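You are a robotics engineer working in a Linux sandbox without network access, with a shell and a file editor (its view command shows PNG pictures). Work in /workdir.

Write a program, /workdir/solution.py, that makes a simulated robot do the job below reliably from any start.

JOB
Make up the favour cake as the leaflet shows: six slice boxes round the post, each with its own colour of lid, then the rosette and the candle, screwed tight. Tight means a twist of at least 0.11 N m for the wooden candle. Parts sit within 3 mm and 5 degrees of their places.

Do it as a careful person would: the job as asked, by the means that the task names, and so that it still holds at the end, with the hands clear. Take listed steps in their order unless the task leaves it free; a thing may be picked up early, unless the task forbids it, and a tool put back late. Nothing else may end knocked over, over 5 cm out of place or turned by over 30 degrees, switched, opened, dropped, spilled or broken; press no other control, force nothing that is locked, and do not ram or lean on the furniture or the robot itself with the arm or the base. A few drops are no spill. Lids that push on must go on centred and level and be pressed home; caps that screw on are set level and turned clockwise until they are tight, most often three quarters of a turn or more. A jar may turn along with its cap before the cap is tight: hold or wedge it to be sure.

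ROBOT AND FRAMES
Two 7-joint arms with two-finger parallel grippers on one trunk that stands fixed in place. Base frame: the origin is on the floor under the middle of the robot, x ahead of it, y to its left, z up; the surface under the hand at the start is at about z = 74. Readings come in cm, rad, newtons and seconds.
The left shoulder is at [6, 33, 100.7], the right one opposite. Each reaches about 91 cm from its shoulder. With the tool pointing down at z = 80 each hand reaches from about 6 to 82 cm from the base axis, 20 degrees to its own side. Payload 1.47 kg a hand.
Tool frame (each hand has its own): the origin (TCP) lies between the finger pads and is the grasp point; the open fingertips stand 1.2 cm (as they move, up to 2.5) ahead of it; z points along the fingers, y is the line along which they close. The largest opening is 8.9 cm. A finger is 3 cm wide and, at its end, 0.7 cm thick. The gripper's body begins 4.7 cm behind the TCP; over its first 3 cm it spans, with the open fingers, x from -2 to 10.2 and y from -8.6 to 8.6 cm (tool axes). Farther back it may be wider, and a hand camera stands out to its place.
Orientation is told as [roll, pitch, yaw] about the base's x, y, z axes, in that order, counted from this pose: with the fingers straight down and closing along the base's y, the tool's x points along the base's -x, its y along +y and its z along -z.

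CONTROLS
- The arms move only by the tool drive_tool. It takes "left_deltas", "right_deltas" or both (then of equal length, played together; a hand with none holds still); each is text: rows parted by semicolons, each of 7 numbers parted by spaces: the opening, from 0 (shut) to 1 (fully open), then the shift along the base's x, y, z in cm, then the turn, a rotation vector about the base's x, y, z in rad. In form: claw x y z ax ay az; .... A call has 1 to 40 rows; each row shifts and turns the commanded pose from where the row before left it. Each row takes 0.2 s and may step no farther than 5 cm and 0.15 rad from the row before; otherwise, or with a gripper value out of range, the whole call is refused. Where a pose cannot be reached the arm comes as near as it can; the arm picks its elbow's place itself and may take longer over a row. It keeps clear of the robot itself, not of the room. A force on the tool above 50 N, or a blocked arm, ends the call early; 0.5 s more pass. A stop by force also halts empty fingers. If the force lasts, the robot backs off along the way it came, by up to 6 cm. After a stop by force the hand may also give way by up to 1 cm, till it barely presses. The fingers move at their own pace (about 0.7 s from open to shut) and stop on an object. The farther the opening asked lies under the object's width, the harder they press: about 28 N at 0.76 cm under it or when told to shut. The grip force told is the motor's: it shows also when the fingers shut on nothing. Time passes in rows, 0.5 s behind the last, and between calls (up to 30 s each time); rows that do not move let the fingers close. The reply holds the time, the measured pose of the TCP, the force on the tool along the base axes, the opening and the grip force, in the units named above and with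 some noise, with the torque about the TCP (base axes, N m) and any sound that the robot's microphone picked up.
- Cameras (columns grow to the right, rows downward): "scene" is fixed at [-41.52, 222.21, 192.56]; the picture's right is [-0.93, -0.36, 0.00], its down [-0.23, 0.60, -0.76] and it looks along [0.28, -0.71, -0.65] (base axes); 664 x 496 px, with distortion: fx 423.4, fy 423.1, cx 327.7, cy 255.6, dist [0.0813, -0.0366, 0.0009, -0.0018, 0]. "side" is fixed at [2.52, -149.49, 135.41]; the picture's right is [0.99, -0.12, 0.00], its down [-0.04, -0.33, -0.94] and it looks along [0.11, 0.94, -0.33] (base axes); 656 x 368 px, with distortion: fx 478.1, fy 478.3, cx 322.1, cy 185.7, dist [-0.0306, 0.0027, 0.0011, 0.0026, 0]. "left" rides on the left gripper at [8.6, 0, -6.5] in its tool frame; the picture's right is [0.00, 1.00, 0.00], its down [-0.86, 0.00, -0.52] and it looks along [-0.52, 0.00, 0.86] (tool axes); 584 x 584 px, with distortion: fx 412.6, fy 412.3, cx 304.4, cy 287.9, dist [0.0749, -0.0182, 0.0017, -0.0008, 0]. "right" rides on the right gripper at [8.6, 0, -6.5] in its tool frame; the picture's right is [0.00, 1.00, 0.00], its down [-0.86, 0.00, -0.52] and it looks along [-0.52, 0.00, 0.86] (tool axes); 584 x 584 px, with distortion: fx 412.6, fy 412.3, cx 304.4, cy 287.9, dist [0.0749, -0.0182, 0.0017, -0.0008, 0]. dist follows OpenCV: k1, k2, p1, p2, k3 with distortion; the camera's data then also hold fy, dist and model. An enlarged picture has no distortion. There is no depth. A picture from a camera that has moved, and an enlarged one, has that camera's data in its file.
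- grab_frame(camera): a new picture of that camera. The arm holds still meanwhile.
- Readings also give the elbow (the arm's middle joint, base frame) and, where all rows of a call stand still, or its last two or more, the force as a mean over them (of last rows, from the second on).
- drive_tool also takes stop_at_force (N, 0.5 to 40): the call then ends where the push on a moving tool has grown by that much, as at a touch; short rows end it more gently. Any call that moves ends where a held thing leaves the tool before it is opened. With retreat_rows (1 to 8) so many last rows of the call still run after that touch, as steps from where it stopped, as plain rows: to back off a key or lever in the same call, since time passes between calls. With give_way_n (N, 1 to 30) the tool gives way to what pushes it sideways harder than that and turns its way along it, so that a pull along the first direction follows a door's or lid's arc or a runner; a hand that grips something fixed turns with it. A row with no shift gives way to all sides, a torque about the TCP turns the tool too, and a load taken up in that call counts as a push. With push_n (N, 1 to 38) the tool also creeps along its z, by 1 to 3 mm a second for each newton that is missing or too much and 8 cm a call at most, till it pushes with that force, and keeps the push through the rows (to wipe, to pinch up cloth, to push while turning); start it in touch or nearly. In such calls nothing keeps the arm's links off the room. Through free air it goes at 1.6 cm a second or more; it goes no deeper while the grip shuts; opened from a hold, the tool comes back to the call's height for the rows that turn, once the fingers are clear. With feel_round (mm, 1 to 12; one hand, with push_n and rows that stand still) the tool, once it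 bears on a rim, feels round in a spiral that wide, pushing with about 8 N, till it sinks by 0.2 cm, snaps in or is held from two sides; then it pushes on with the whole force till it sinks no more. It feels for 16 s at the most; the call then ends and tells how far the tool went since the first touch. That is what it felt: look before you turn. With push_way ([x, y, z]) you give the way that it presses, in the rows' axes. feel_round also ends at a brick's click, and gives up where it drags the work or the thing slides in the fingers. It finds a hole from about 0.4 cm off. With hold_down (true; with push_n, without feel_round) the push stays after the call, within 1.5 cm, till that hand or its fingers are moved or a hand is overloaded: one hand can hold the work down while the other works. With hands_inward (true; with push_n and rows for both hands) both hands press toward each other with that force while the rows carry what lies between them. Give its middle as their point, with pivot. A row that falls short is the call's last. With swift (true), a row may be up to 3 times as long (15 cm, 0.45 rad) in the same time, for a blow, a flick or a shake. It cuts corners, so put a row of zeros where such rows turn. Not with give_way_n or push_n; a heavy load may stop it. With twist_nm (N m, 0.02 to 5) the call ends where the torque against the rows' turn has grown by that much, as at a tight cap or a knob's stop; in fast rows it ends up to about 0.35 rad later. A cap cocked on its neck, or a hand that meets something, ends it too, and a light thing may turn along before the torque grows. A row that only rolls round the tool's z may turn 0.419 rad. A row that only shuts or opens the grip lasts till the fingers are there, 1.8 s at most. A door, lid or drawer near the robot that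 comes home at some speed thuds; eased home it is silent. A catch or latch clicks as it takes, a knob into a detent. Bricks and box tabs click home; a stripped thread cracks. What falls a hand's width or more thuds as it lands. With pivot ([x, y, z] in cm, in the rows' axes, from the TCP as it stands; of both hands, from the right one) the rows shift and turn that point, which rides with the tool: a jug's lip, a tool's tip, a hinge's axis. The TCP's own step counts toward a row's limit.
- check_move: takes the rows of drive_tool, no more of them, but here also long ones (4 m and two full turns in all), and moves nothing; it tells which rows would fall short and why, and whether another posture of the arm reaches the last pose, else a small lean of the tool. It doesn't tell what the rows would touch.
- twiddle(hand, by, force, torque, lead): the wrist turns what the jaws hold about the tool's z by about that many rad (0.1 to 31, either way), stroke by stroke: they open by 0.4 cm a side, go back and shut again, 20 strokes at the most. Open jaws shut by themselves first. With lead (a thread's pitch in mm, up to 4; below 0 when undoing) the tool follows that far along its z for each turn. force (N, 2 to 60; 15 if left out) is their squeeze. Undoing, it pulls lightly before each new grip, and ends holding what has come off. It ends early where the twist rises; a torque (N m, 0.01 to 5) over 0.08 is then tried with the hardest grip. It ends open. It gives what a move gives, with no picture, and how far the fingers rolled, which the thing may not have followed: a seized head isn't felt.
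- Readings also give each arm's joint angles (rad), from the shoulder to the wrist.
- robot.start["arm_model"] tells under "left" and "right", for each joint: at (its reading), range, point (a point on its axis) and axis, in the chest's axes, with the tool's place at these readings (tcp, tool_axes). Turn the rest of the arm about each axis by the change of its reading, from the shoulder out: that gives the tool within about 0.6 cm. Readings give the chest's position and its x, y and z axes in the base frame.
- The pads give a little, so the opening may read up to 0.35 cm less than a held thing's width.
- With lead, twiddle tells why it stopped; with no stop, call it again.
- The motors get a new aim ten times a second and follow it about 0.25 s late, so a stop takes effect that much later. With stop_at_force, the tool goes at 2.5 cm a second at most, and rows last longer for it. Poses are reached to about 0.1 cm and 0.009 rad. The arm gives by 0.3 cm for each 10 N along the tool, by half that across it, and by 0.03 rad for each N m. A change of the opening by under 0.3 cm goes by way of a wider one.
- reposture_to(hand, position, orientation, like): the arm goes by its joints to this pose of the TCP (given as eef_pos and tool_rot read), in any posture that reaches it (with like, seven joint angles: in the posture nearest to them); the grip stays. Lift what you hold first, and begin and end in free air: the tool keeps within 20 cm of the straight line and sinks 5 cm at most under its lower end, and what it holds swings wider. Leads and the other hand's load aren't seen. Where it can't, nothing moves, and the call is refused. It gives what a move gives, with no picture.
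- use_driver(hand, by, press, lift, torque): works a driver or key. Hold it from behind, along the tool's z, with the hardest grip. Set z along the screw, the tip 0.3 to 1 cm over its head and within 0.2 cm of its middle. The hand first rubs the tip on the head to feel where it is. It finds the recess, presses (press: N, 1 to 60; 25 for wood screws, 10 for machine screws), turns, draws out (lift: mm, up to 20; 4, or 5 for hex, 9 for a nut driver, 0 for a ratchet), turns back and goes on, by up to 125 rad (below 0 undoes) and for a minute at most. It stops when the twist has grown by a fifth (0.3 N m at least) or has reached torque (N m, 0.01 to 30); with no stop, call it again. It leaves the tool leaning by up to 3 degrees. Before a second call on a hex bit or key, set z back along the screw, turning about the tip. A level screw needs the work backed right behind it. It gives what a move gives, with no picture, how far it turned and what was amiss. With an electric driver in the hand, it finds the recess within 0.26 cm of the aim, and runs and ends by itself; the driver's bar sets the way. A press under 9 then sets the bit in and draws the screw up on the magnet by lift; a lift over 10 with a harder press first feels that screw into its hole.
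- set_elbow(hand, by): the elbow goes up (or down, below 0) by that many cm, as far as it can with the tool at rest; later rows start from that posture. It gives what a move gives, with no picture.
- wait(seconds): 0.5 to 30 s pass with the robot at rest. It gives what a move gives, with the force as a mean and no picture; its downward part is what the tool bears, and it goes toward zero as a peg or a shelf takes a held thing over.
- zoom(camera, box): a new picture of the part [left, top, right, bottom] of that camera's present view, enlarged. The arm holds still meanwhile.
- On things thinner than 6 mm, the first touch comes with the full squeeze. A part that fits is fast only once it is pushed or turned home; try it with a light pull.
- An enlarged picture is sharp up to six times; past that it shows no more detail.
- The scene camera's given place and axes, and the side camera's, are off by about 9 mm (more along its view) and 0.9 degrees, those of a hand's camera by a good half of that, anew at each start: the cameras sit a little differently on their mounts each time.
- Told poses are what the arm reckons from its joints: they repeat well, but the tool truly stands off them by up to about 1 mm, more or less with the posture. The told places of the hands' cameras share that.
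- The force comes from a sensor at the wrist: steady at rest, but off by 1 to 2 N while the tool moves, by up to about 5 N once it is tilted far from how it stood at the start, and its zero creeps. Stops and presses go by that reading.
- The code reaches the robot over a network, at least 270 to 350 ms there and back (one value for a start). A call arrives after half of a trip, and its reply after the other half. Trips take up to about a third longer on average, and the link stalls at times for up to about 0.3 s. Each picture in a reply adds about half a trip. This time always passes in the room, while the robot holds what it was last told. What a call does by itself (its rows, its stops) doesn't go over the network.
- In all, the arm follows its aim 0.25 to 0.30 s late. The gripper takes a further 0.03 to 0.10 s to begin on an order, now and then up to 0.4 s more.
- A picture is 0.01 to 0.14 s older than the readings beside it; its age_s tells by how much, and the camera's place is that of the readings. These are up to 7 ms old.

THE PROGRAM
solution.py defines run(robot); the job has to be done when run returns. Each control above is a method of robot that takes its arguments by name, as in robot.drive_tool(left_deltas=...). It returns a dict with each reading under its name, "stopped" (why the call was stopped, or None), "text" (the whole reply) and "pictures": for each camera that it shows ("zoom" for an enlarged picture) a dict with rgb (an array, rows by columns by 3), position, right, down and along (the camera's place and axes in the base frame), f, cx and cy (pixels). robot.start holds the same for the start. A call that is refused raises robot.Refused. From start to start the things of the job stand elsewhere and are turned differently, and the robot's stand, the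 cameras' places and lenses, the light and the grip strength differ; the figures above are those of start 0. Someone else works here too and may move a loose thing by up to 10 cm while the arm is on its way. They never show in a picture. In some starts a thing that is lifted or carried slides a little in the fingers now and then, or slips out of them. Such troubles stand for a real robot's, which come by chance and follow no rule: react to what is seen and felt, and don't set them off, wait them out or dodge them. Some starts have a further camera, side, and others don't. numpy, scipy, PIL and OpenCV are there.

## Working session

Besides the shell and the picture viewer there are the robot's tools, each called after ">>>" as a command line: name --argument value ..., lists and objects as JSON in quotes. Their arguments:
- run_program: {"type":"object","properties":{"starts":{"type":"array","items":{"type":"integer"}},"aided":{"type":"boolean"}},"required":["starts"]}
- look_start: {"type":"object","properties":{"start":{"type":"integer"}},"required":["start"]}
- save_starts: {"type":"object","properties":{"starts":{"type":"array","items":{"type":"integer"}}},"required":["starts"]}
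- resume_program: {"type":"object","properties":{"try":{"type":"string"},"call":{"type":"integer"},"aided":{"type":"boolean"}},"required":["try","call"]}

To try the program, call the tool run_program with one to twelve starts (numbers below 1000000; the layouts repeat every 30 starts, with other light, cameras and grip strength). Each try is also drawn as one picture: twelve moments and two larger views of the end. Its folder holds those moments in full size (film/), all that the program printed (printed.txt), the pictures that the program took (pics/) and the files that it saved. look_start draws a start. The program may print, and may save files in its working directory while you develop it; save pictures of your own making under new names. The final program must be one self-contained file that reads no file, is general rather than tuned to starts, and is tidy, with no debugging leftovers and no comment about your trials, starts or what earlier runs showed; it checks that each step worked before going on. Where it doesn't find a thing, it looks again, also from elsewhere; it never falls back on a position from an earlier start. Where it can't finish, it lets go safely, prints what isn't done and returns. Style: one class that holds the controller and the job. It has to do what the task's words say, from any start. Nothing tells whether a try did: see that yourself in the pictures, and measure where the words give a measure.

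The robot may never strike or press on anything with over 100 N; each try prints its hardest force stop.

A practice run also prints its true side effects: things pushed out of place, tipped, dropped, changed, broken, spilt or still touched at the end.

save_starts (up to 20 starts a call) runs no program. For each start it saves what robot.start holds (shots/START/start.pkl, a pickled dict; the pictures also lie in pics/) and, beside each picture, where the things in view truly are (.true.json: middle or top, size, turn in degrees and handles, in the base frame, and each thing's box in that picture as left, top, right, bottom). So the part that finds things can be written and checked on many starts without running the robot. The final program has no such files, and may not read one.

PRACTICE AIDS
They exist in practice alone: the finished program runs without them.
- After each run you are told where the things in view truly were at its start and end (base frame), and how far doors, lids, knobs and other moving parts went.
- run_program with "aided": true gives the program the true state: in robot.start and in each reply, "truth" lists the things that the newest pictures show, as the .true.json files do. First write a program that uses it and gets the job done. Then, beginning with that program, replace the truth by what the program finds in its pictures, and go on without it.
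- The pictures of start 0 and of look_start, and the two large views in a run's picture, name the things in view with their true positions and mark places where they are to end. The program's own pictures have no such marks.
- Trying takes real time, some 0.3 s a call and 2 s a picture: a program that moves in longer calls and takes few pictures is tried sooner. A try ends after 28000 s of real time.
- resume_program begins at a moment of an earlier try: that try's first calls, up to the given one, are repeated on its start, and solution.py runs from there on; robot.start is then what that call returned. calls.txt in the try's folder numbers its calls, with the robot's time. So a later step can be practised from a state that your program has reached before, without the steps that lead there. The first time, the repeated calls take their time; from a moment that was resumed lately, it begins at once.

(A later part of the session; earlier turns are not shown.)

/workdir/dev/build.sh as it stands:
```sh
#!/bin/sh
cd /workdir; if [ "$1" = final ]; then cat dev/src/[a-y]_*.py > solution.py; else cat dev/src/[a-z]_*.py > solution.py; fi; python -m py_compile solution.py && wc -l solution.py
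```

```bash
cd /workdir; cp -r dev/src dev/src_flip; cp dev/src_v25/*.py dev/src/; cat dev/ed.py; ls runs | tail -14; grep -h "PICK None candle\|PICK [a-z]* box" runs/*/log.txt | grep -v "lean 0 \|lean 10 \|lean 20 " | cut -c1-90 | head -30; sh dev/build.sh final; awk 'length>100{print FILENAME": "FNR": "length}' dev/src/[a-f]_*.py | wc -l
```

```text
def sub(p,old,new):
    p='/workdir/dev/src/'+p; s=open(p).read(); assert s.count(old)>=1,(p,old); open(p,'w').write(s.replace(old,new))
def between(p,a,b,new):
    p='/workdir/dev/src/'+p; s=open(p).read(); i=s.index(a); k=s.index(b,i) if b else len(s); open(p,'w').write(s[:i]+new+s[k:])
024_start25
024_start26
024_start27
024_start28
024_start29
024_start30
024_start31
024_start32
025_start27
026_start25
027_start25
028_start25
029_start17
030_start17
 315.9 c153 PICK brown box left lean 48 cost 11.5 -> True cpu 0.6
 228.8 c111 PICK pink box right lean 40 cost 9.6 -> True cpu 0.6
 644.3 c329 PICK None candle left lean 30 cost 6.8 -> True cpu 0.4
 221.4 c84  PICK brown box right lean 30 cost 7.6 -> False cpu 0.6
 157.5 c67  PICK cream box right lean 40 cost 9.4 -> False cpu 0.5
 157.5 c67  PICK cream box right lean 40 cost 10.1 -> False cpu 1.0
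 157.5 c67  PICK cream box right lean 40 cost 12.7 -> False cpu 0.5
 157.5 c67  PICK cream box right lean 40 cost 13.3 -> False cpu 1.0
 157.5 c67  PICK cream box right lean 40 cost 15.9 -> False cpu 0.5
 157.5 c67  PICK cream box right lean 40 cost 16.6 -> False cpu 1.1
 157.5 c67  PICK cream box right lean 40 cost 19.2 -> False cpu 0.6
 157.5 c67  PICK cream box right lean 40 cost 19.9 -> False cpu 1.2
 157.5 c67  PICK cream box right lean 40 cost 22.5 -> False cpu 0.7
 157.5 c67  PICK cream box right lean 40 cost 23.2 -> False cpu 1.2
 171.8 c75  PICK cream box right lean 48 cost 10.3 -> True cpu 1.7
 644.9 c331 PICK None candle right lean 48 cost 11.2 -> True cpu 0.6
 331.0 c164 PICK brown box left lean 30 cost 7.7 -> True cpu 0.7
 354.4 c177 PICK brown box left lean 30 cost 8.0 -> True cpu 0.7
1519 solution.py
21
```

```bash
cd /workdir; sed -n 195,333p dev/src/a_head.py; sed -n 20,34p dev/src/e_motion.py; sed -n 66,96p dev/src/f_job.py
```

```text
         "board": around(36)[:6]}
MARK = {"box": (SLICE_MIDDLE, 0, 2.5), "lid": (SLICE_MIDDLE, 0, 1.2), "rosette": (0, 0, 0.3),
        "candle": (0, 0, 5.4), "board": (0, 0, 1)}

# How high a part's frame lies when it is on its side; and the heights at which a dropped one may
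# have landed on something.
ON_ITS_SIDE = {"box": 3.4, "candle": 1.0}
LEDGES = (1.5, 4.0, 6.5)


def mesh_of(sweeps):
    """Faces and edges of solids, each given as rings of corners and the surface of each band."""
    quads, normals, surfaces, ends, sides = [], [], [], [], []
    for rings, bands in sweeps:
        caps = [np.broadcast_to(ring.mean(0), ring.shape) for ring in (rings[0], rings[-1])]
        grid = np.array([caps[0], *rings, caps[1]])
        ahead = np.roll(grid, -1, 1)
        index = sum(map(len, quads)) + np.arange(grid[1:, :, 0].size).reshape(len(grid) - 1, -1)
        quads.append(np.stack([grid[:-1], ahead[:-1], ahead[1:], grid[1:]], 2).reshape(-1, 4, 3))
        normals.append(unit(np.cross(ahead[1:] - grid[:-1], grid[1:] - ahead[:-1])).reshape(-1, 3))
        surfaces.append(np.repeat([SURFACE[band] for band in bands[:1] + bands], grid.shape[1]))
        ends += [np.stack([grid[1:-1], ahead[1:-1]], 2), np.stack([grid[1:-2], grid[2:-1]], 2)]
        sides += [np.stack([index[:-1], index[1:]], 2),
                  np.stack([index[1:-1], np.roll(index[1:-1], 1, 1)], 2)]
    quads, normals, surfaces = (np.concatenate(rows) for rows in (quads, normals, surfaces))
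    ends = np.concatenate([end.reshape(-1, 2, 3) for end in ends])
    sides = np.concatenate([side.reshape(-1, 2) for side in sides])
    sharp = ((normals[sides].prod(1).sum(1) < 0.75)
             | (surfaces[sides[:, 0]] != surfaces[sides[:, 1]]))
    corners = quads.reshape(-1, 3)
    centre = (corners.min(0) + corners.max(0)) / 2
    along = [start + np.linspace(0, 1, int(norm(end - start) / 0.6) + 2)[:, None] * (end - start)
             for start, end in ends]
    along = np.concatenate(along)
    points = along[np.unique(np.round(along / 0.6), axis=0, return_index=True)[1]]
    return Record(quads=quads, normals=normals, surfaces=surfaces, ends=ends, sides=sides,
                  sharp=sharp, centre=centre, radius=norm(corners - centre, axis=1).max(),
                  corners=np.unique(corners, axis=0), points=points)


@lru_cache(None)
def part_mesh(kind):
    return mesh_of([([np.c_[shape.corners + size * shape.growth, np.full(len(shape.corners), z)]
                      for size, z, _ in rings], [surface for _, _, surface in rings])
                    for shape, rings in SHAPES[kind]])


@lru_cache(None)
def finger_mesh(width):
    """The two fingers in the tool's frame, a little oversize, to tell what they hide."""
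    sweeps = []
    for side in (1, -1):
        rings = [side * np.array([[1.7, -0.1, 0], [1.7, thick + 0.2, 0], [-1.7, thick + 0.2, 0],
                                  [-1.7, -0.1, 0]])
                 + [0, side * width / 2, fingertip(width) + 0.15 - back]
                 for back, thick in FINGER[::-1]]
        sweeps.append((rings, ["black"] * len(rings)))
    return mesh_of(sweeps)


@lru_cache(None)
def hand_points(width):
    """Points on the fingers, the gripper's body, the wrist and the camera, in the tool's frame."""
    fingers = [(x, side * (width / 2 + y), fingertip(width) - back) for back, thick in FINGER
               for x in (-1.55, -0.8, 0, 0.8, 1.55) for y in (0, thick) for side in (1, -1)]
    body = [(x, y, z) for z, half in ((-4.7, 2.8), (-9, 3.5), (-15, 4.5), (-22, 5.5))
            for x in (-half, 0, half) for y in (-5.5, -2.5, 0, 2.5, 5.5)]
    camera = [(x, y, z) for x, z in ((7.3, -7), (9.8, -5.6), (11.2, -8), (9, -9.5), (6, -10.5))
              for y in (-1.4, 1.4)]
    return np.array(fingers + body + camera)


@lru_cache(None)
def grasps(kind):
    """The ways to hold a part, as poses of the tool in its frame, the plainest first.

    A box is held by a wall, a lid by its knob and the rosette by its hub. The candle may be held
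    across as well, as it has to be when it lies.
    """
    found, leans = [], [10, 20, 30, 40, 48] + [60, 75, 90] * (kind == "candle")
    for lean in np.radians([0, *leans, *-np.array(leans)]):
        slant, ramp = abs(np.sin(lean)), np.clip(2.8 * lean, -1, 1)
        if kind == "box":
            aside, deeper = -1.2 * np.sin(lean), 0
            sites = [((SLICE_MIDDLE + 2.345 * np.cos(wall), 2.345 * np.sin(wall), 2 + 0.9 * slant),
                      wall + side * np.pi / 2, 0.5 * bool(wall))
                     for wall in around(3) for side in (1, -1)]
        elif kind == "candle":
            aside, deeper = 0.75 * ramp, 0.6 * slant ** 2
            sites = [((0, 0, 1.8 + 1.55 * slant), yaw, 0) for yaw in around(24)]
        else:
            aside, deeper, (x, z) = -0.9 * ramp, 0, (1, 1.75) if kind == "lid" else (0, 0.5)
            sites = [((x, 0, z + (1.55 - abs(aside)) * slant), yaw, 0) for yaw in around(24)]
        for place, yaw, cost in sites:
            rotation = pointing(yaw, lean)
            tip = rotation @ [aside, 0, fingertip(HELD_WIDTH[kind]) - deeper]
            found.append(Record(pose=frame(place - tip, rotation=rotation), lean=abs(lean),
                                cost=cost + 10 * abs(lean)))
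    return sorted(found, key=lambda grasp: grasp.cost)


def new_step(kind, pocket=None):
    colour = None if pocket is None else COLOURS[pocket % 3]
    name = f"the {colour} {kind} of slice {pocket + 1}" if colour else f"the {kind}"
    return Record(kind=kind, colour=colour, pocket=pocket, name=name, part=None, tries=0)


def new_part(kind, pose, colour=None):
    return Record(kind=kind, colour=colour, pose=pose, mesh=part_mesh(kind), seat=None, score=0.0)


def shifted(parts, motion):
    """Copies of the parts, moved together."""
    return [Record(**{**vars(part), "pose": motion @ part.pose}) for part in parts]


def ways_to_lie(kind, table, dropped):
    """Models of a part upright on the table and, if it may have been dropped, lying anyhow."""
    ways = [(np.eye(4), TURNS[kind])]
    if dropped and kind in ON_ITS_SIDE:
        ways.append((pose_of([0, 0, ON_ITS_SIDE[kind], 0, np.pi / 2, 0]), around(24)))
    return [([new_part(kind, raised(pose, table + height))], turns)
            for height in (0, *LEDGES * dropped) for pose, turns in ways]


def middle(part):
    return apply(part.pose, part.mesh.centre)


def distance(part, points):
    """How far each point is from a part; below zero inside it."""
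    local = apply(inv(part.pose), points)
    gaps = []
    for shape, inner, outer, height in BULK[part.kind]:
        size = (local[:, :2] @ shape.normals.T - shape.offsets).max(1)
        gaps.append(np.max([inner - size, size - outer, local[:, 2] - height, -local[:, 2]], 0))
    return np.min(gaps, 0)


        lean = unit(np.array([-rotation[1, 2], rotation[0, 2], 0])) * tilt(rotation)
        usual = self.bearing(hand, pose[:3, 3]) + SIDE[hand] * (np.pi + roll - 0.25)
        return np.r_[pose[:3, 3], lean[:2], usual + wrap(heading(turn(-lean) @ rotation) - usual)]

    def slack(self, hand, pose):
        """How far a pose is within the arm's reach and the wrist's range; below zero if outside."""
        wrist = apply(pose, (0, 0, -24.7)) - SHOULDER[hand]
        along = wrist @ pose[:3, 2]
        reach = 64 - np.hypot(along, np.sqrt(wrist @ wrist - along ** 2) - 7.6)
        yaw = SIDE[hand] * (self.coordinates(hand, pose)[5] - self.bearing(hand, pose[:3, 3]))
        return min(reach, 10 * (yaw - 0.3), 10 * (2 * np.pi - 0.8 - yaw), SIDE[hand] * pose[1, 3] + 28)

    def poses_along(self, path, step, swing=0.14):
        """The poses from the tool's present one through those of a path, in even steps."""
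        marks = [self.coordinates(self.hand, self.tool(), self.reading("joint angles")[6])]
        self.review(self.look())
        return False

    def put_down(self, goal):
        """Stand the held part on the table."""
        if self.travel(raised(goal, 2.5) @ self.grasp) and self.measure_held(self.look()):
            self.creep(raised(goal, -0.3) @ self.grasp, force=3.0, step=0.3)
            self.release().pose = goal
            return True
        return False

    def get_rid(self):
        """End a carry that went wrong: set the part down if it is still held, and lose track of it."""
        part = self.held
        if self.width() > 0.3:
            self.move(raised(self.tool(), 3), step=1.0)
            upright = heading(part.pose) + np.array([0, 0.8, -0.8])
            for spot in self.free_spots(part, part.pose[:3, 3]):
                poses = [frame(spot, yaw) @ self.grasp for yaw in upright]
                poses = [pose for pose in poses if self.margin(self.hand, part, pose) > 0.2]
                if poses and self.travel(raised(poses[0], 3)):
                    self.creep(raised(poses[0], -1), force=3.0, step=0.3)
                    break
                if self.width() < 0.3:
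                    break
        self.forget(self.release())

    def find_cake_again(self):
        """Look for the cake from higher up, with the part in the hand."""
        for _ in range(2):
            if self.move(raised(self.tool(), 8), step=2.0) and self.locate_cake(self.look()):
```

```bash
cd /workdir; grep -l "157.5 c67  PICK cream box" runs/*/log.txt; grep -l "644.9 c331 PICK None candle" runs/*/log.txt;  grep -h "PICK" runs/024*/log.txt | awk '{print $7,$8,$12}' | sort | uniq -c; grep -h "MISS\|STOP" runs/024*/log.txt | cut -c1-40 | wc -l; grep -h "MISS" runs/024*/log.txt | wc -l; grep -h "STOP" runs/024*/log.txt | sed 's/.*STOP//' | sed 's/[0-9.]\+/N/g' | cut -c1-90 | sort | uniq -c | sort -rn | head
```

```text
runs/019_start9/log.txt
runs/023_start8/log.txt
      9 lean 0 False
    145 lean 0 True
      1 lean 10 False
     13 lean 10 True
      1 lean 20 False
      9 lean 20 True
      3 lean 30 True
420
218
     91  stopped in row N (right hand): the force on the tool changed by as much as was asked; the
     82  stopped in row N (left hand): the force on the tool changed by as much as was asked; the 
      9  stopped in row N (right hand): the torque grew by the amount asked; the commanded pose is
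      7 OVER None cpu N
      3 OVER [N N N] cpu N
      3  stopped in row N (right hand): the held thing left the tool; the commanded pose is now th
      2 OVER [ N -N  N] cpu N
      2  stopped in row N (left hand): the torque grew by the amount asked; the commanded pose is 
      2  stopped in row N (left hand): the held thing left the tool; the commanded pose is now the
      1 OVER [N  N N] cpu N
```

```bash
cd /workdir; awk 'length>100{print FILENAME": "FNR": "$0}' dev/src/[a-f]_*.py | cut -c1-170; python -m pyflakes solution.py 2>&1 | head; python -m pycodestyle --max-line-length=100 solution.py 2>&1 | head -5
```

```text
dev/src/c_vision.py: 171:         keep = (norm(change, axis=1) > 0.07) & (np.maximum(left.owner, right.owner) < len(scene) - 1)
dev/src/c_vision.py: 178:         """The edges in the picture beside each expected one: their offsets and how well they suit."""
dev/src/c_vision.py: 201:             offsets = steps[3:-3] + np.nan_to_num((after - before) / (4 * peak - 2 * after - 2 * before))
dev/src/c_vision.py: 210:             table = (suits[:, None] * np.exp(-0.5 * ((steps[:, None] - offsets[:, None]) / blur) ** 2))
dev/src/c_vision.py: 236:             effect = np.c_[sideways @ axes[:3, :3], np.cross(lever, sideways) @ axes[:3, :3]] * doubt
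dev/src/c_vision.py: 237:             reach = int(np.clip(2.5 * np.percentile(norm(effect, axis=1), 80), 5, 45)) if stage == 0 else 5
dev/src/e_motion.py: 30:         return min(reach, 10 * (yaw - 0.3), 10 * (2 * np.pi - 0.8 - yaw), SIDE[hand] * pose[1, 3] + 28)
dev/src/e_motion.py: 66:             if self.drive([*np.c_[np.diff(poses[:, :3, 3], axis=0), turns], np.zeros(6)], **options):
dev/src/e_motion.py: 83:         x, y = np.clip((points[:, :2] - MAP_CORNER) // MAP_CELL, 0, np.array(MAP_SHAPE) - 1).astype(int).T
dev/src/e_motion.py: 100:         for rise, back in sorted(product(range(0, 30), (0, 10, 20)), key=lambda way: way[0] + 0.7 * way[1]):
dev/src/e_motion.py: 103:             inner = [frame((-np.clip(pose[0, 3] - 40, 0, back), 0, 0)) @ pose for pose in (first, last)]
dev/src/e_motion.py: 109:             if gap > best[0] + 0.05 and min(self.slack(self.hand, pose) for pose in (first, last)) > min(
dev/src/e_motion.py: 188:         room = cv2.distanceTransform((self.heights == 0).astype(np.uint8), cv2.DIST_L2, 5) * MAP_CELL
dev/src/e_motion.py: 213:         """The best plan for one of the parts: straight there, else by a stopover, else leaning far."""
dev/src/f_job.py: 52:         if part.colour != colour or norm(pose - planned) > 1.5 or self.margin(self.hand, part, pose) < -0.15:
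dev/src/f_job.py: 58:             if self.holding() and self.move(raised(pose, 2.5), step=1.0) and self.measure_held(self.look()):
dev/src/f_job.py: 78:         """End a carry that went wrong: set the part down if it is still held, and lose track of it."""
dev/src/f_job.py: 125:             if across < (0.6 if first else 0.07) and abs(height) < 0.3 and angle < (0.1 if first else 0.02):
dev/src/f_job.py: 209:         parts = [part for part in self.loose if (part.kind, part.colour) == (step.kind, step.colour)]
dev/src/f_job.py: 233:         """Close the fingers on the candle where it stands on the cake; tell whether they hold it."""
dev/src/f_job.py: 235:         ways = [(hand, candle.pose @ frame(yaw=yaw) @ above) for hand in HANDS for yaw in around(12)]
python3.13: No module named pyflakes
python3.13: No module named pycodestyle
```

```bash
cd /workdir; grep -n "157.5 c67" -B22 runs/019_start9/log.txt | cut -c1-200 | head -40; grep -n "PICK\|PUT_DOWN\|STOPOVER\|INSERT" runs/023_start8/log.txt | cut -c1-140 | head; for r in runs/024*; do grep -h "PICK.*False" -B4 $r/log.txt | cut -c1-150 | sed "s|^|$(basename $r) |"; done | grep -v "drive" | head -50
```

```text
97- 132.8 c53  drive r 14  [43.58, -28.89, 87.53] F [0.0, 0.0, 0.1] Tz 0.02 yaw -1.875 ff 0.0 w 2.16 q [-0.0, -0.2, 0.2, -1.2]  
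98- 132.8 c54  look #20 pick right
99-         fit box sup 0.87 suits 0.90 seen 1.00 d=[0.153, -0.018, 0.022, 0.0, 0.001, 0.0] [cream err [-0.01  0.02  0.05] yaw -0.2 tilt 0.0/0]
100-         fit box sup 0.79 suits 0.89 seen 1.00 d=[0.004, 0.005, 0.013, 0.0, 0.0, -0.0] [cream err [0.4  1.33 0.07] yaw 119.8 tilt 0.1/0]
101-         fit box sup 0.77 suits 0.89 seen 1.00 d=[0.004, 0.007, 0.012, 0.0, 0.0, 0.0] [cream err [-0.93  1.03  0.07] yaw -120.2 tilt 0.0/0]
102- 135.3 c55  drive r 4  [43.76, -28.89, 83.5] F [0.1, 0.2, -0.1] Tz 0.01 yaw -1.865 ff 0.0 w 2.16 q [-0.0, -0.1, 0.2, -1.2]  
103- 138.6 c56  drive r 12 {'stop_at_force': 4.0} [43.78, -28.87, 78.37] F [-0.1, 0.2, -0.1] Tz 0.01 yaw -1.874 ff 0.0 w 2.16 q [-0.0, 0.1, 0.2, -1.1]  
104- 140.2 c57  drive r 2  [43.78, -28.87, 78.37] F [0.1, 0.1, -0.1] Tz 0.01 yaw -1.874 ff 26.7 w 0.57 q [-0.0, 0.1, 0.2, -1.1]  
105- 141.9 c58  drive r 4  [43.75, -28.91, 81.01] F [0.0, 0.3, -0.5] Tz 0.01 yaw -1.874 ff 27.2 w 0.57 q [-0.0, -0.0, 0.2, -1.2]  
106- 141.9 c59  look #21 pick right
107-         fit box sup 0.80 suits 0.90 seen 0.71 d=[-0.033, 0.025, -0.098, 0.006, -0.006, -0.004] [cream err [0.08 0.07 0.1 ] yaw -0.1 tilt 0.9/1]
108- 141.9 c59  PICK cream box right lean 0 cost 2.2 -> True cpu 0.6
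109- 147.1 c60  drive r 18  [51.94, -4.94, 88.2] F [0.0, 0.3, -0.5] Tz 0.02 yaw 2.284 ff 27.0 w 0.57 q [0.3, 0.3, 0.2, 1.5]  
110- 147.1 c60  INJECT over the cream box of slice 2 [2.7 2.2 9.8]
111- 148.6 c61  drive r 2  [51.9, -4.89, 88.21] F [-0.3, 0.2, -0.1] Tz 0.01 yaw 2.283 ff 0.0 w 1.2 q [0.3, 0.3, 0.2, 1.5]  
112- 149.8 c62  drive r 2  [51.98, -4.85, 92.26] F [-0.1, 0.1, 0.1] Tz 0.02 yaw 2.285 ff 0.1 w 1.2 q [0.3, 0.3, 0.2, 1.5]  
113- 151.3 c63  drive r 2  [51.94, -4.85, 92.21] F [-0.3, 0.2, -0.1] Tz 0.01 yaw 2.285 ff 22.6 w 0.0 q [0.3, 0.3, 0.2, 1.5]  
114- 151.3 c63  INSERT -> False missing [] cpu 0.1
115- 152.7 c64  drive r 2  [51.93, -4.87, 92.2] F [-0.3, 0.2, -0.2] Tz 0.01 yaw 2.285 ff 0.1 w 2.19 q [0.3, 0.3, 0.2, 1.5]  
116- 154.8 c65  drive r 6  [51.93, -4.77, 101.2] F [-0.2, 0.2, -0.2] Tz 0.01 yaw 2.285 ff 0.1 w 2.19 q [0.3, 0.2, 0.2, 1.5]  
117- 154.8 c65  GET_RID -> None missing ['box'] cpu 0.0
118- 157.5 c66  drive r 9  [55.9, -3.07, 101.62] F [-0.4, 0.5, -0.3] Tz -0.01 yaw -3.14 ff 0.1 w 8.88 q [0.3, 0.2, 0.3, 0.7]  
119: 157.5 c67  look #22 overview right
120-         fit board sup 0.61 suits 0.71 seen 1.00 d=[0.002, 0.069, 0.01, 0.0, 0.0, 0.01] [cake  err [ 0.01 -0.01  0.08] yaw 0.8 tilt 0.0/0]
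121: 157.5 c67  found in #22 box cream [53.9 -3.8 78.8] tilt 77 sup 0.85 suits 0.92 seen 1.00 [cream err [ 0.14 -0.03  0.25] yaw 0.2 tilt 76.6/77]
122: 157.5 c67  SEARCH -> None missing [] cpu 5.7
123: 157.5 c67  SNAP 1 the cream box of slice 2
124: 157.5 c67  PLAN_STOPOVER [ 38. -18.  74.] cpu 0.1
125: 157.5 c67  PICK cream box right lean 40 cost 9.4 -> False cpu 0.5
126: 157.5 c67  SNAP 2 the cream box of slice 2
127: 157.5 c67  PLAN_STOPOVER [ 38. -18.  74.] cpu 0.1
128: 157.5 c67  PICK cream box right lean 40 cost 10.1 -> False cpu 1.0
129: 157.5 c67  SNAP 3 the cream box of slice 2
130: 157.5 c67  PLAN_STOPOVER [ 38. -18.  74.] cpu 0.1
131: 157.5 c67  PICK cream box right lean 40 cost 12.7 -> False cpu 0.5
132: 157.5 c67  SNAP 4 the cream box of slice 2
133: 157.5 c67  PLAN_STOPOVER [ 38. -18.  74.] cpu 0.1
134: 157.5 c67  PICK cream box right lean 40 cost 13.3 -> False cpu 1.0
135: 157.5 c67  SNAP 5 the cream box of slice 2
136: 157.5 c67  PLAN_STOPOVER [ 38. -18.  74.] cpu 0.1
3: 633.2 c324 PLAN_STOPOVER [ 65. -21.  74.] cpu 0.5
15: 644.9 c331 PICK None candle right lean 48 cost 11.2 -> True cpu 0.6
25: 658.4 c336 PUT_DOWN -> True missing [] cpu 0.4
36: 669.9 c343 PICK None candle right lean 0 cost 1.3 -> True cpu 0.5
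60: 680.7 c350 INSERT -> True missing [] cpu 1.6
024_start22  131.4 c53  look #20 pick right
024_start22          fit box sup 0.73 suits 0.87 seen 1.00 d=[0.022, -0.03, 0.002, -0.0, 0.0, -0.004] 
024_start22          fit box sup 0.79 suits 0.88 seen 1.00 d=[-0.001, 0.0, 0.0, -0.0, 0.0, 0.001] 
024_start22          fit box sup 0.87 suits 0.90 seen 1.00 d=[0.0, 0.007, 0.005, -0.0, 0.0, 0.0] 
024_start22  131.4 c53  PICK cream box right lean 0 cost 1.9 -> False cpu 0.3
024_start23  200.9 c100 look #37 pick right
024_start23  200.9 c100 PICK pink box right lean 0 cost 1.8 -> False cpu 1.5
024_start23 --
024_start23  664.3 c338 look #116 pick right
024_start23          fit candle sup 0.80 suits 0.87 seen 1.00 d=[0.208, 0.225, -0.01, 0.0, 0.0, -0.006] 
024_start23  664.3 c338 PICK None candle right lean 20 cost 6.1 -> False cpu 0.2
024_start24  421.6 c215 look #78 pick right
024_start24  421.6 c215 found in #78 lid pink [ 67.5 -38.9  74. ] tilt 0 sup 0.75 suits 0.97 seen 0.99 
024_start24  421.6 c215 PICK pink lid right lean 0 cost 2.7 -> False cpu 0.9
024_start25  137.6 c57  look #21 pick right
024_start25  137.6 c57  found in #21 box cream [ 62.  -51.2  74. ] tilt 0 sup 0.80 suits 0.95 seen 0.68 
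024_start25  137.6 c57  PICK cream box right lean 0 cost 2.8 -> False cpu 0.8
024_start27  243.4 c112 MISS [ 0.09 -0.06  2.39] 0.005
024_start27  245.5 c114 look #41 pick right
024_start27  245.5 c114 found in #41 box pink [ 69.3 -39.8  74. ] tilt 0 sup 0.84 suits 0.88 seen 0.84 
024_start27  245.5 c114 PICK pink box right lean 0 cost 2.8 -> False cpu 1.8
024_start29  414.7 c206 look #72 pick right
024_start29  414.7 c206 found in #72 lid pink [ 65.  -44.6  74. ] tilt 0 sup 0.94 suits 0.95 seen 0.85 
024_start29  414.7 c206 PICK pink lid right lean 0 cost 2.4 -> False cpu 1.1
024_start30  149.8 c66  look #21 pick right
024_start30  149.8 c66  found in #21 box cream [ 70.6 -11.9  74. ] tilt 0 sup 0.79 suits 0.88 seen 0.71 
024_start30  149.8 c66  PICK cream box right lean 0 cost 2.1 -> False cpu 0.9
024_start30 --
024_start30  560.8 c283 SNAP 13 the rosette
024_start30  564.8 c285 look #96 pick left
024_start30          fit rosette sup 0.77 suits 0.82 seen 1.00 d=[-0.035, 0.036, 0.001, 0.0, 0.0, 0.158] 
024_start30  564.8 c285 PICK None rosette left lean 10 cost 5.1 -> False cpu 0.2
024_start31  174.1 c74  look #27 pick left
024_start31  174.1 c74  found in #27 box brown [70.3 30.1 74. ] tilt 0 sup 0.88 suits 0.87 seen 0.76 
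024_start31  174.1 c74  PICK brown box left lean 0 cost 2.4 -> False cpu 0.9
024_start32  212.7 c97  look #33 pick right
024_start32  212.7 c97  found in #33 box pink [ 43.2 -15.8  74. ] tilt 0 sup 0.90 suits 0.87 seen 0.95 
024_start32  212.7 c97  PICK pink box right lean 0 cost 1.7 -> False cpu 1.1
```

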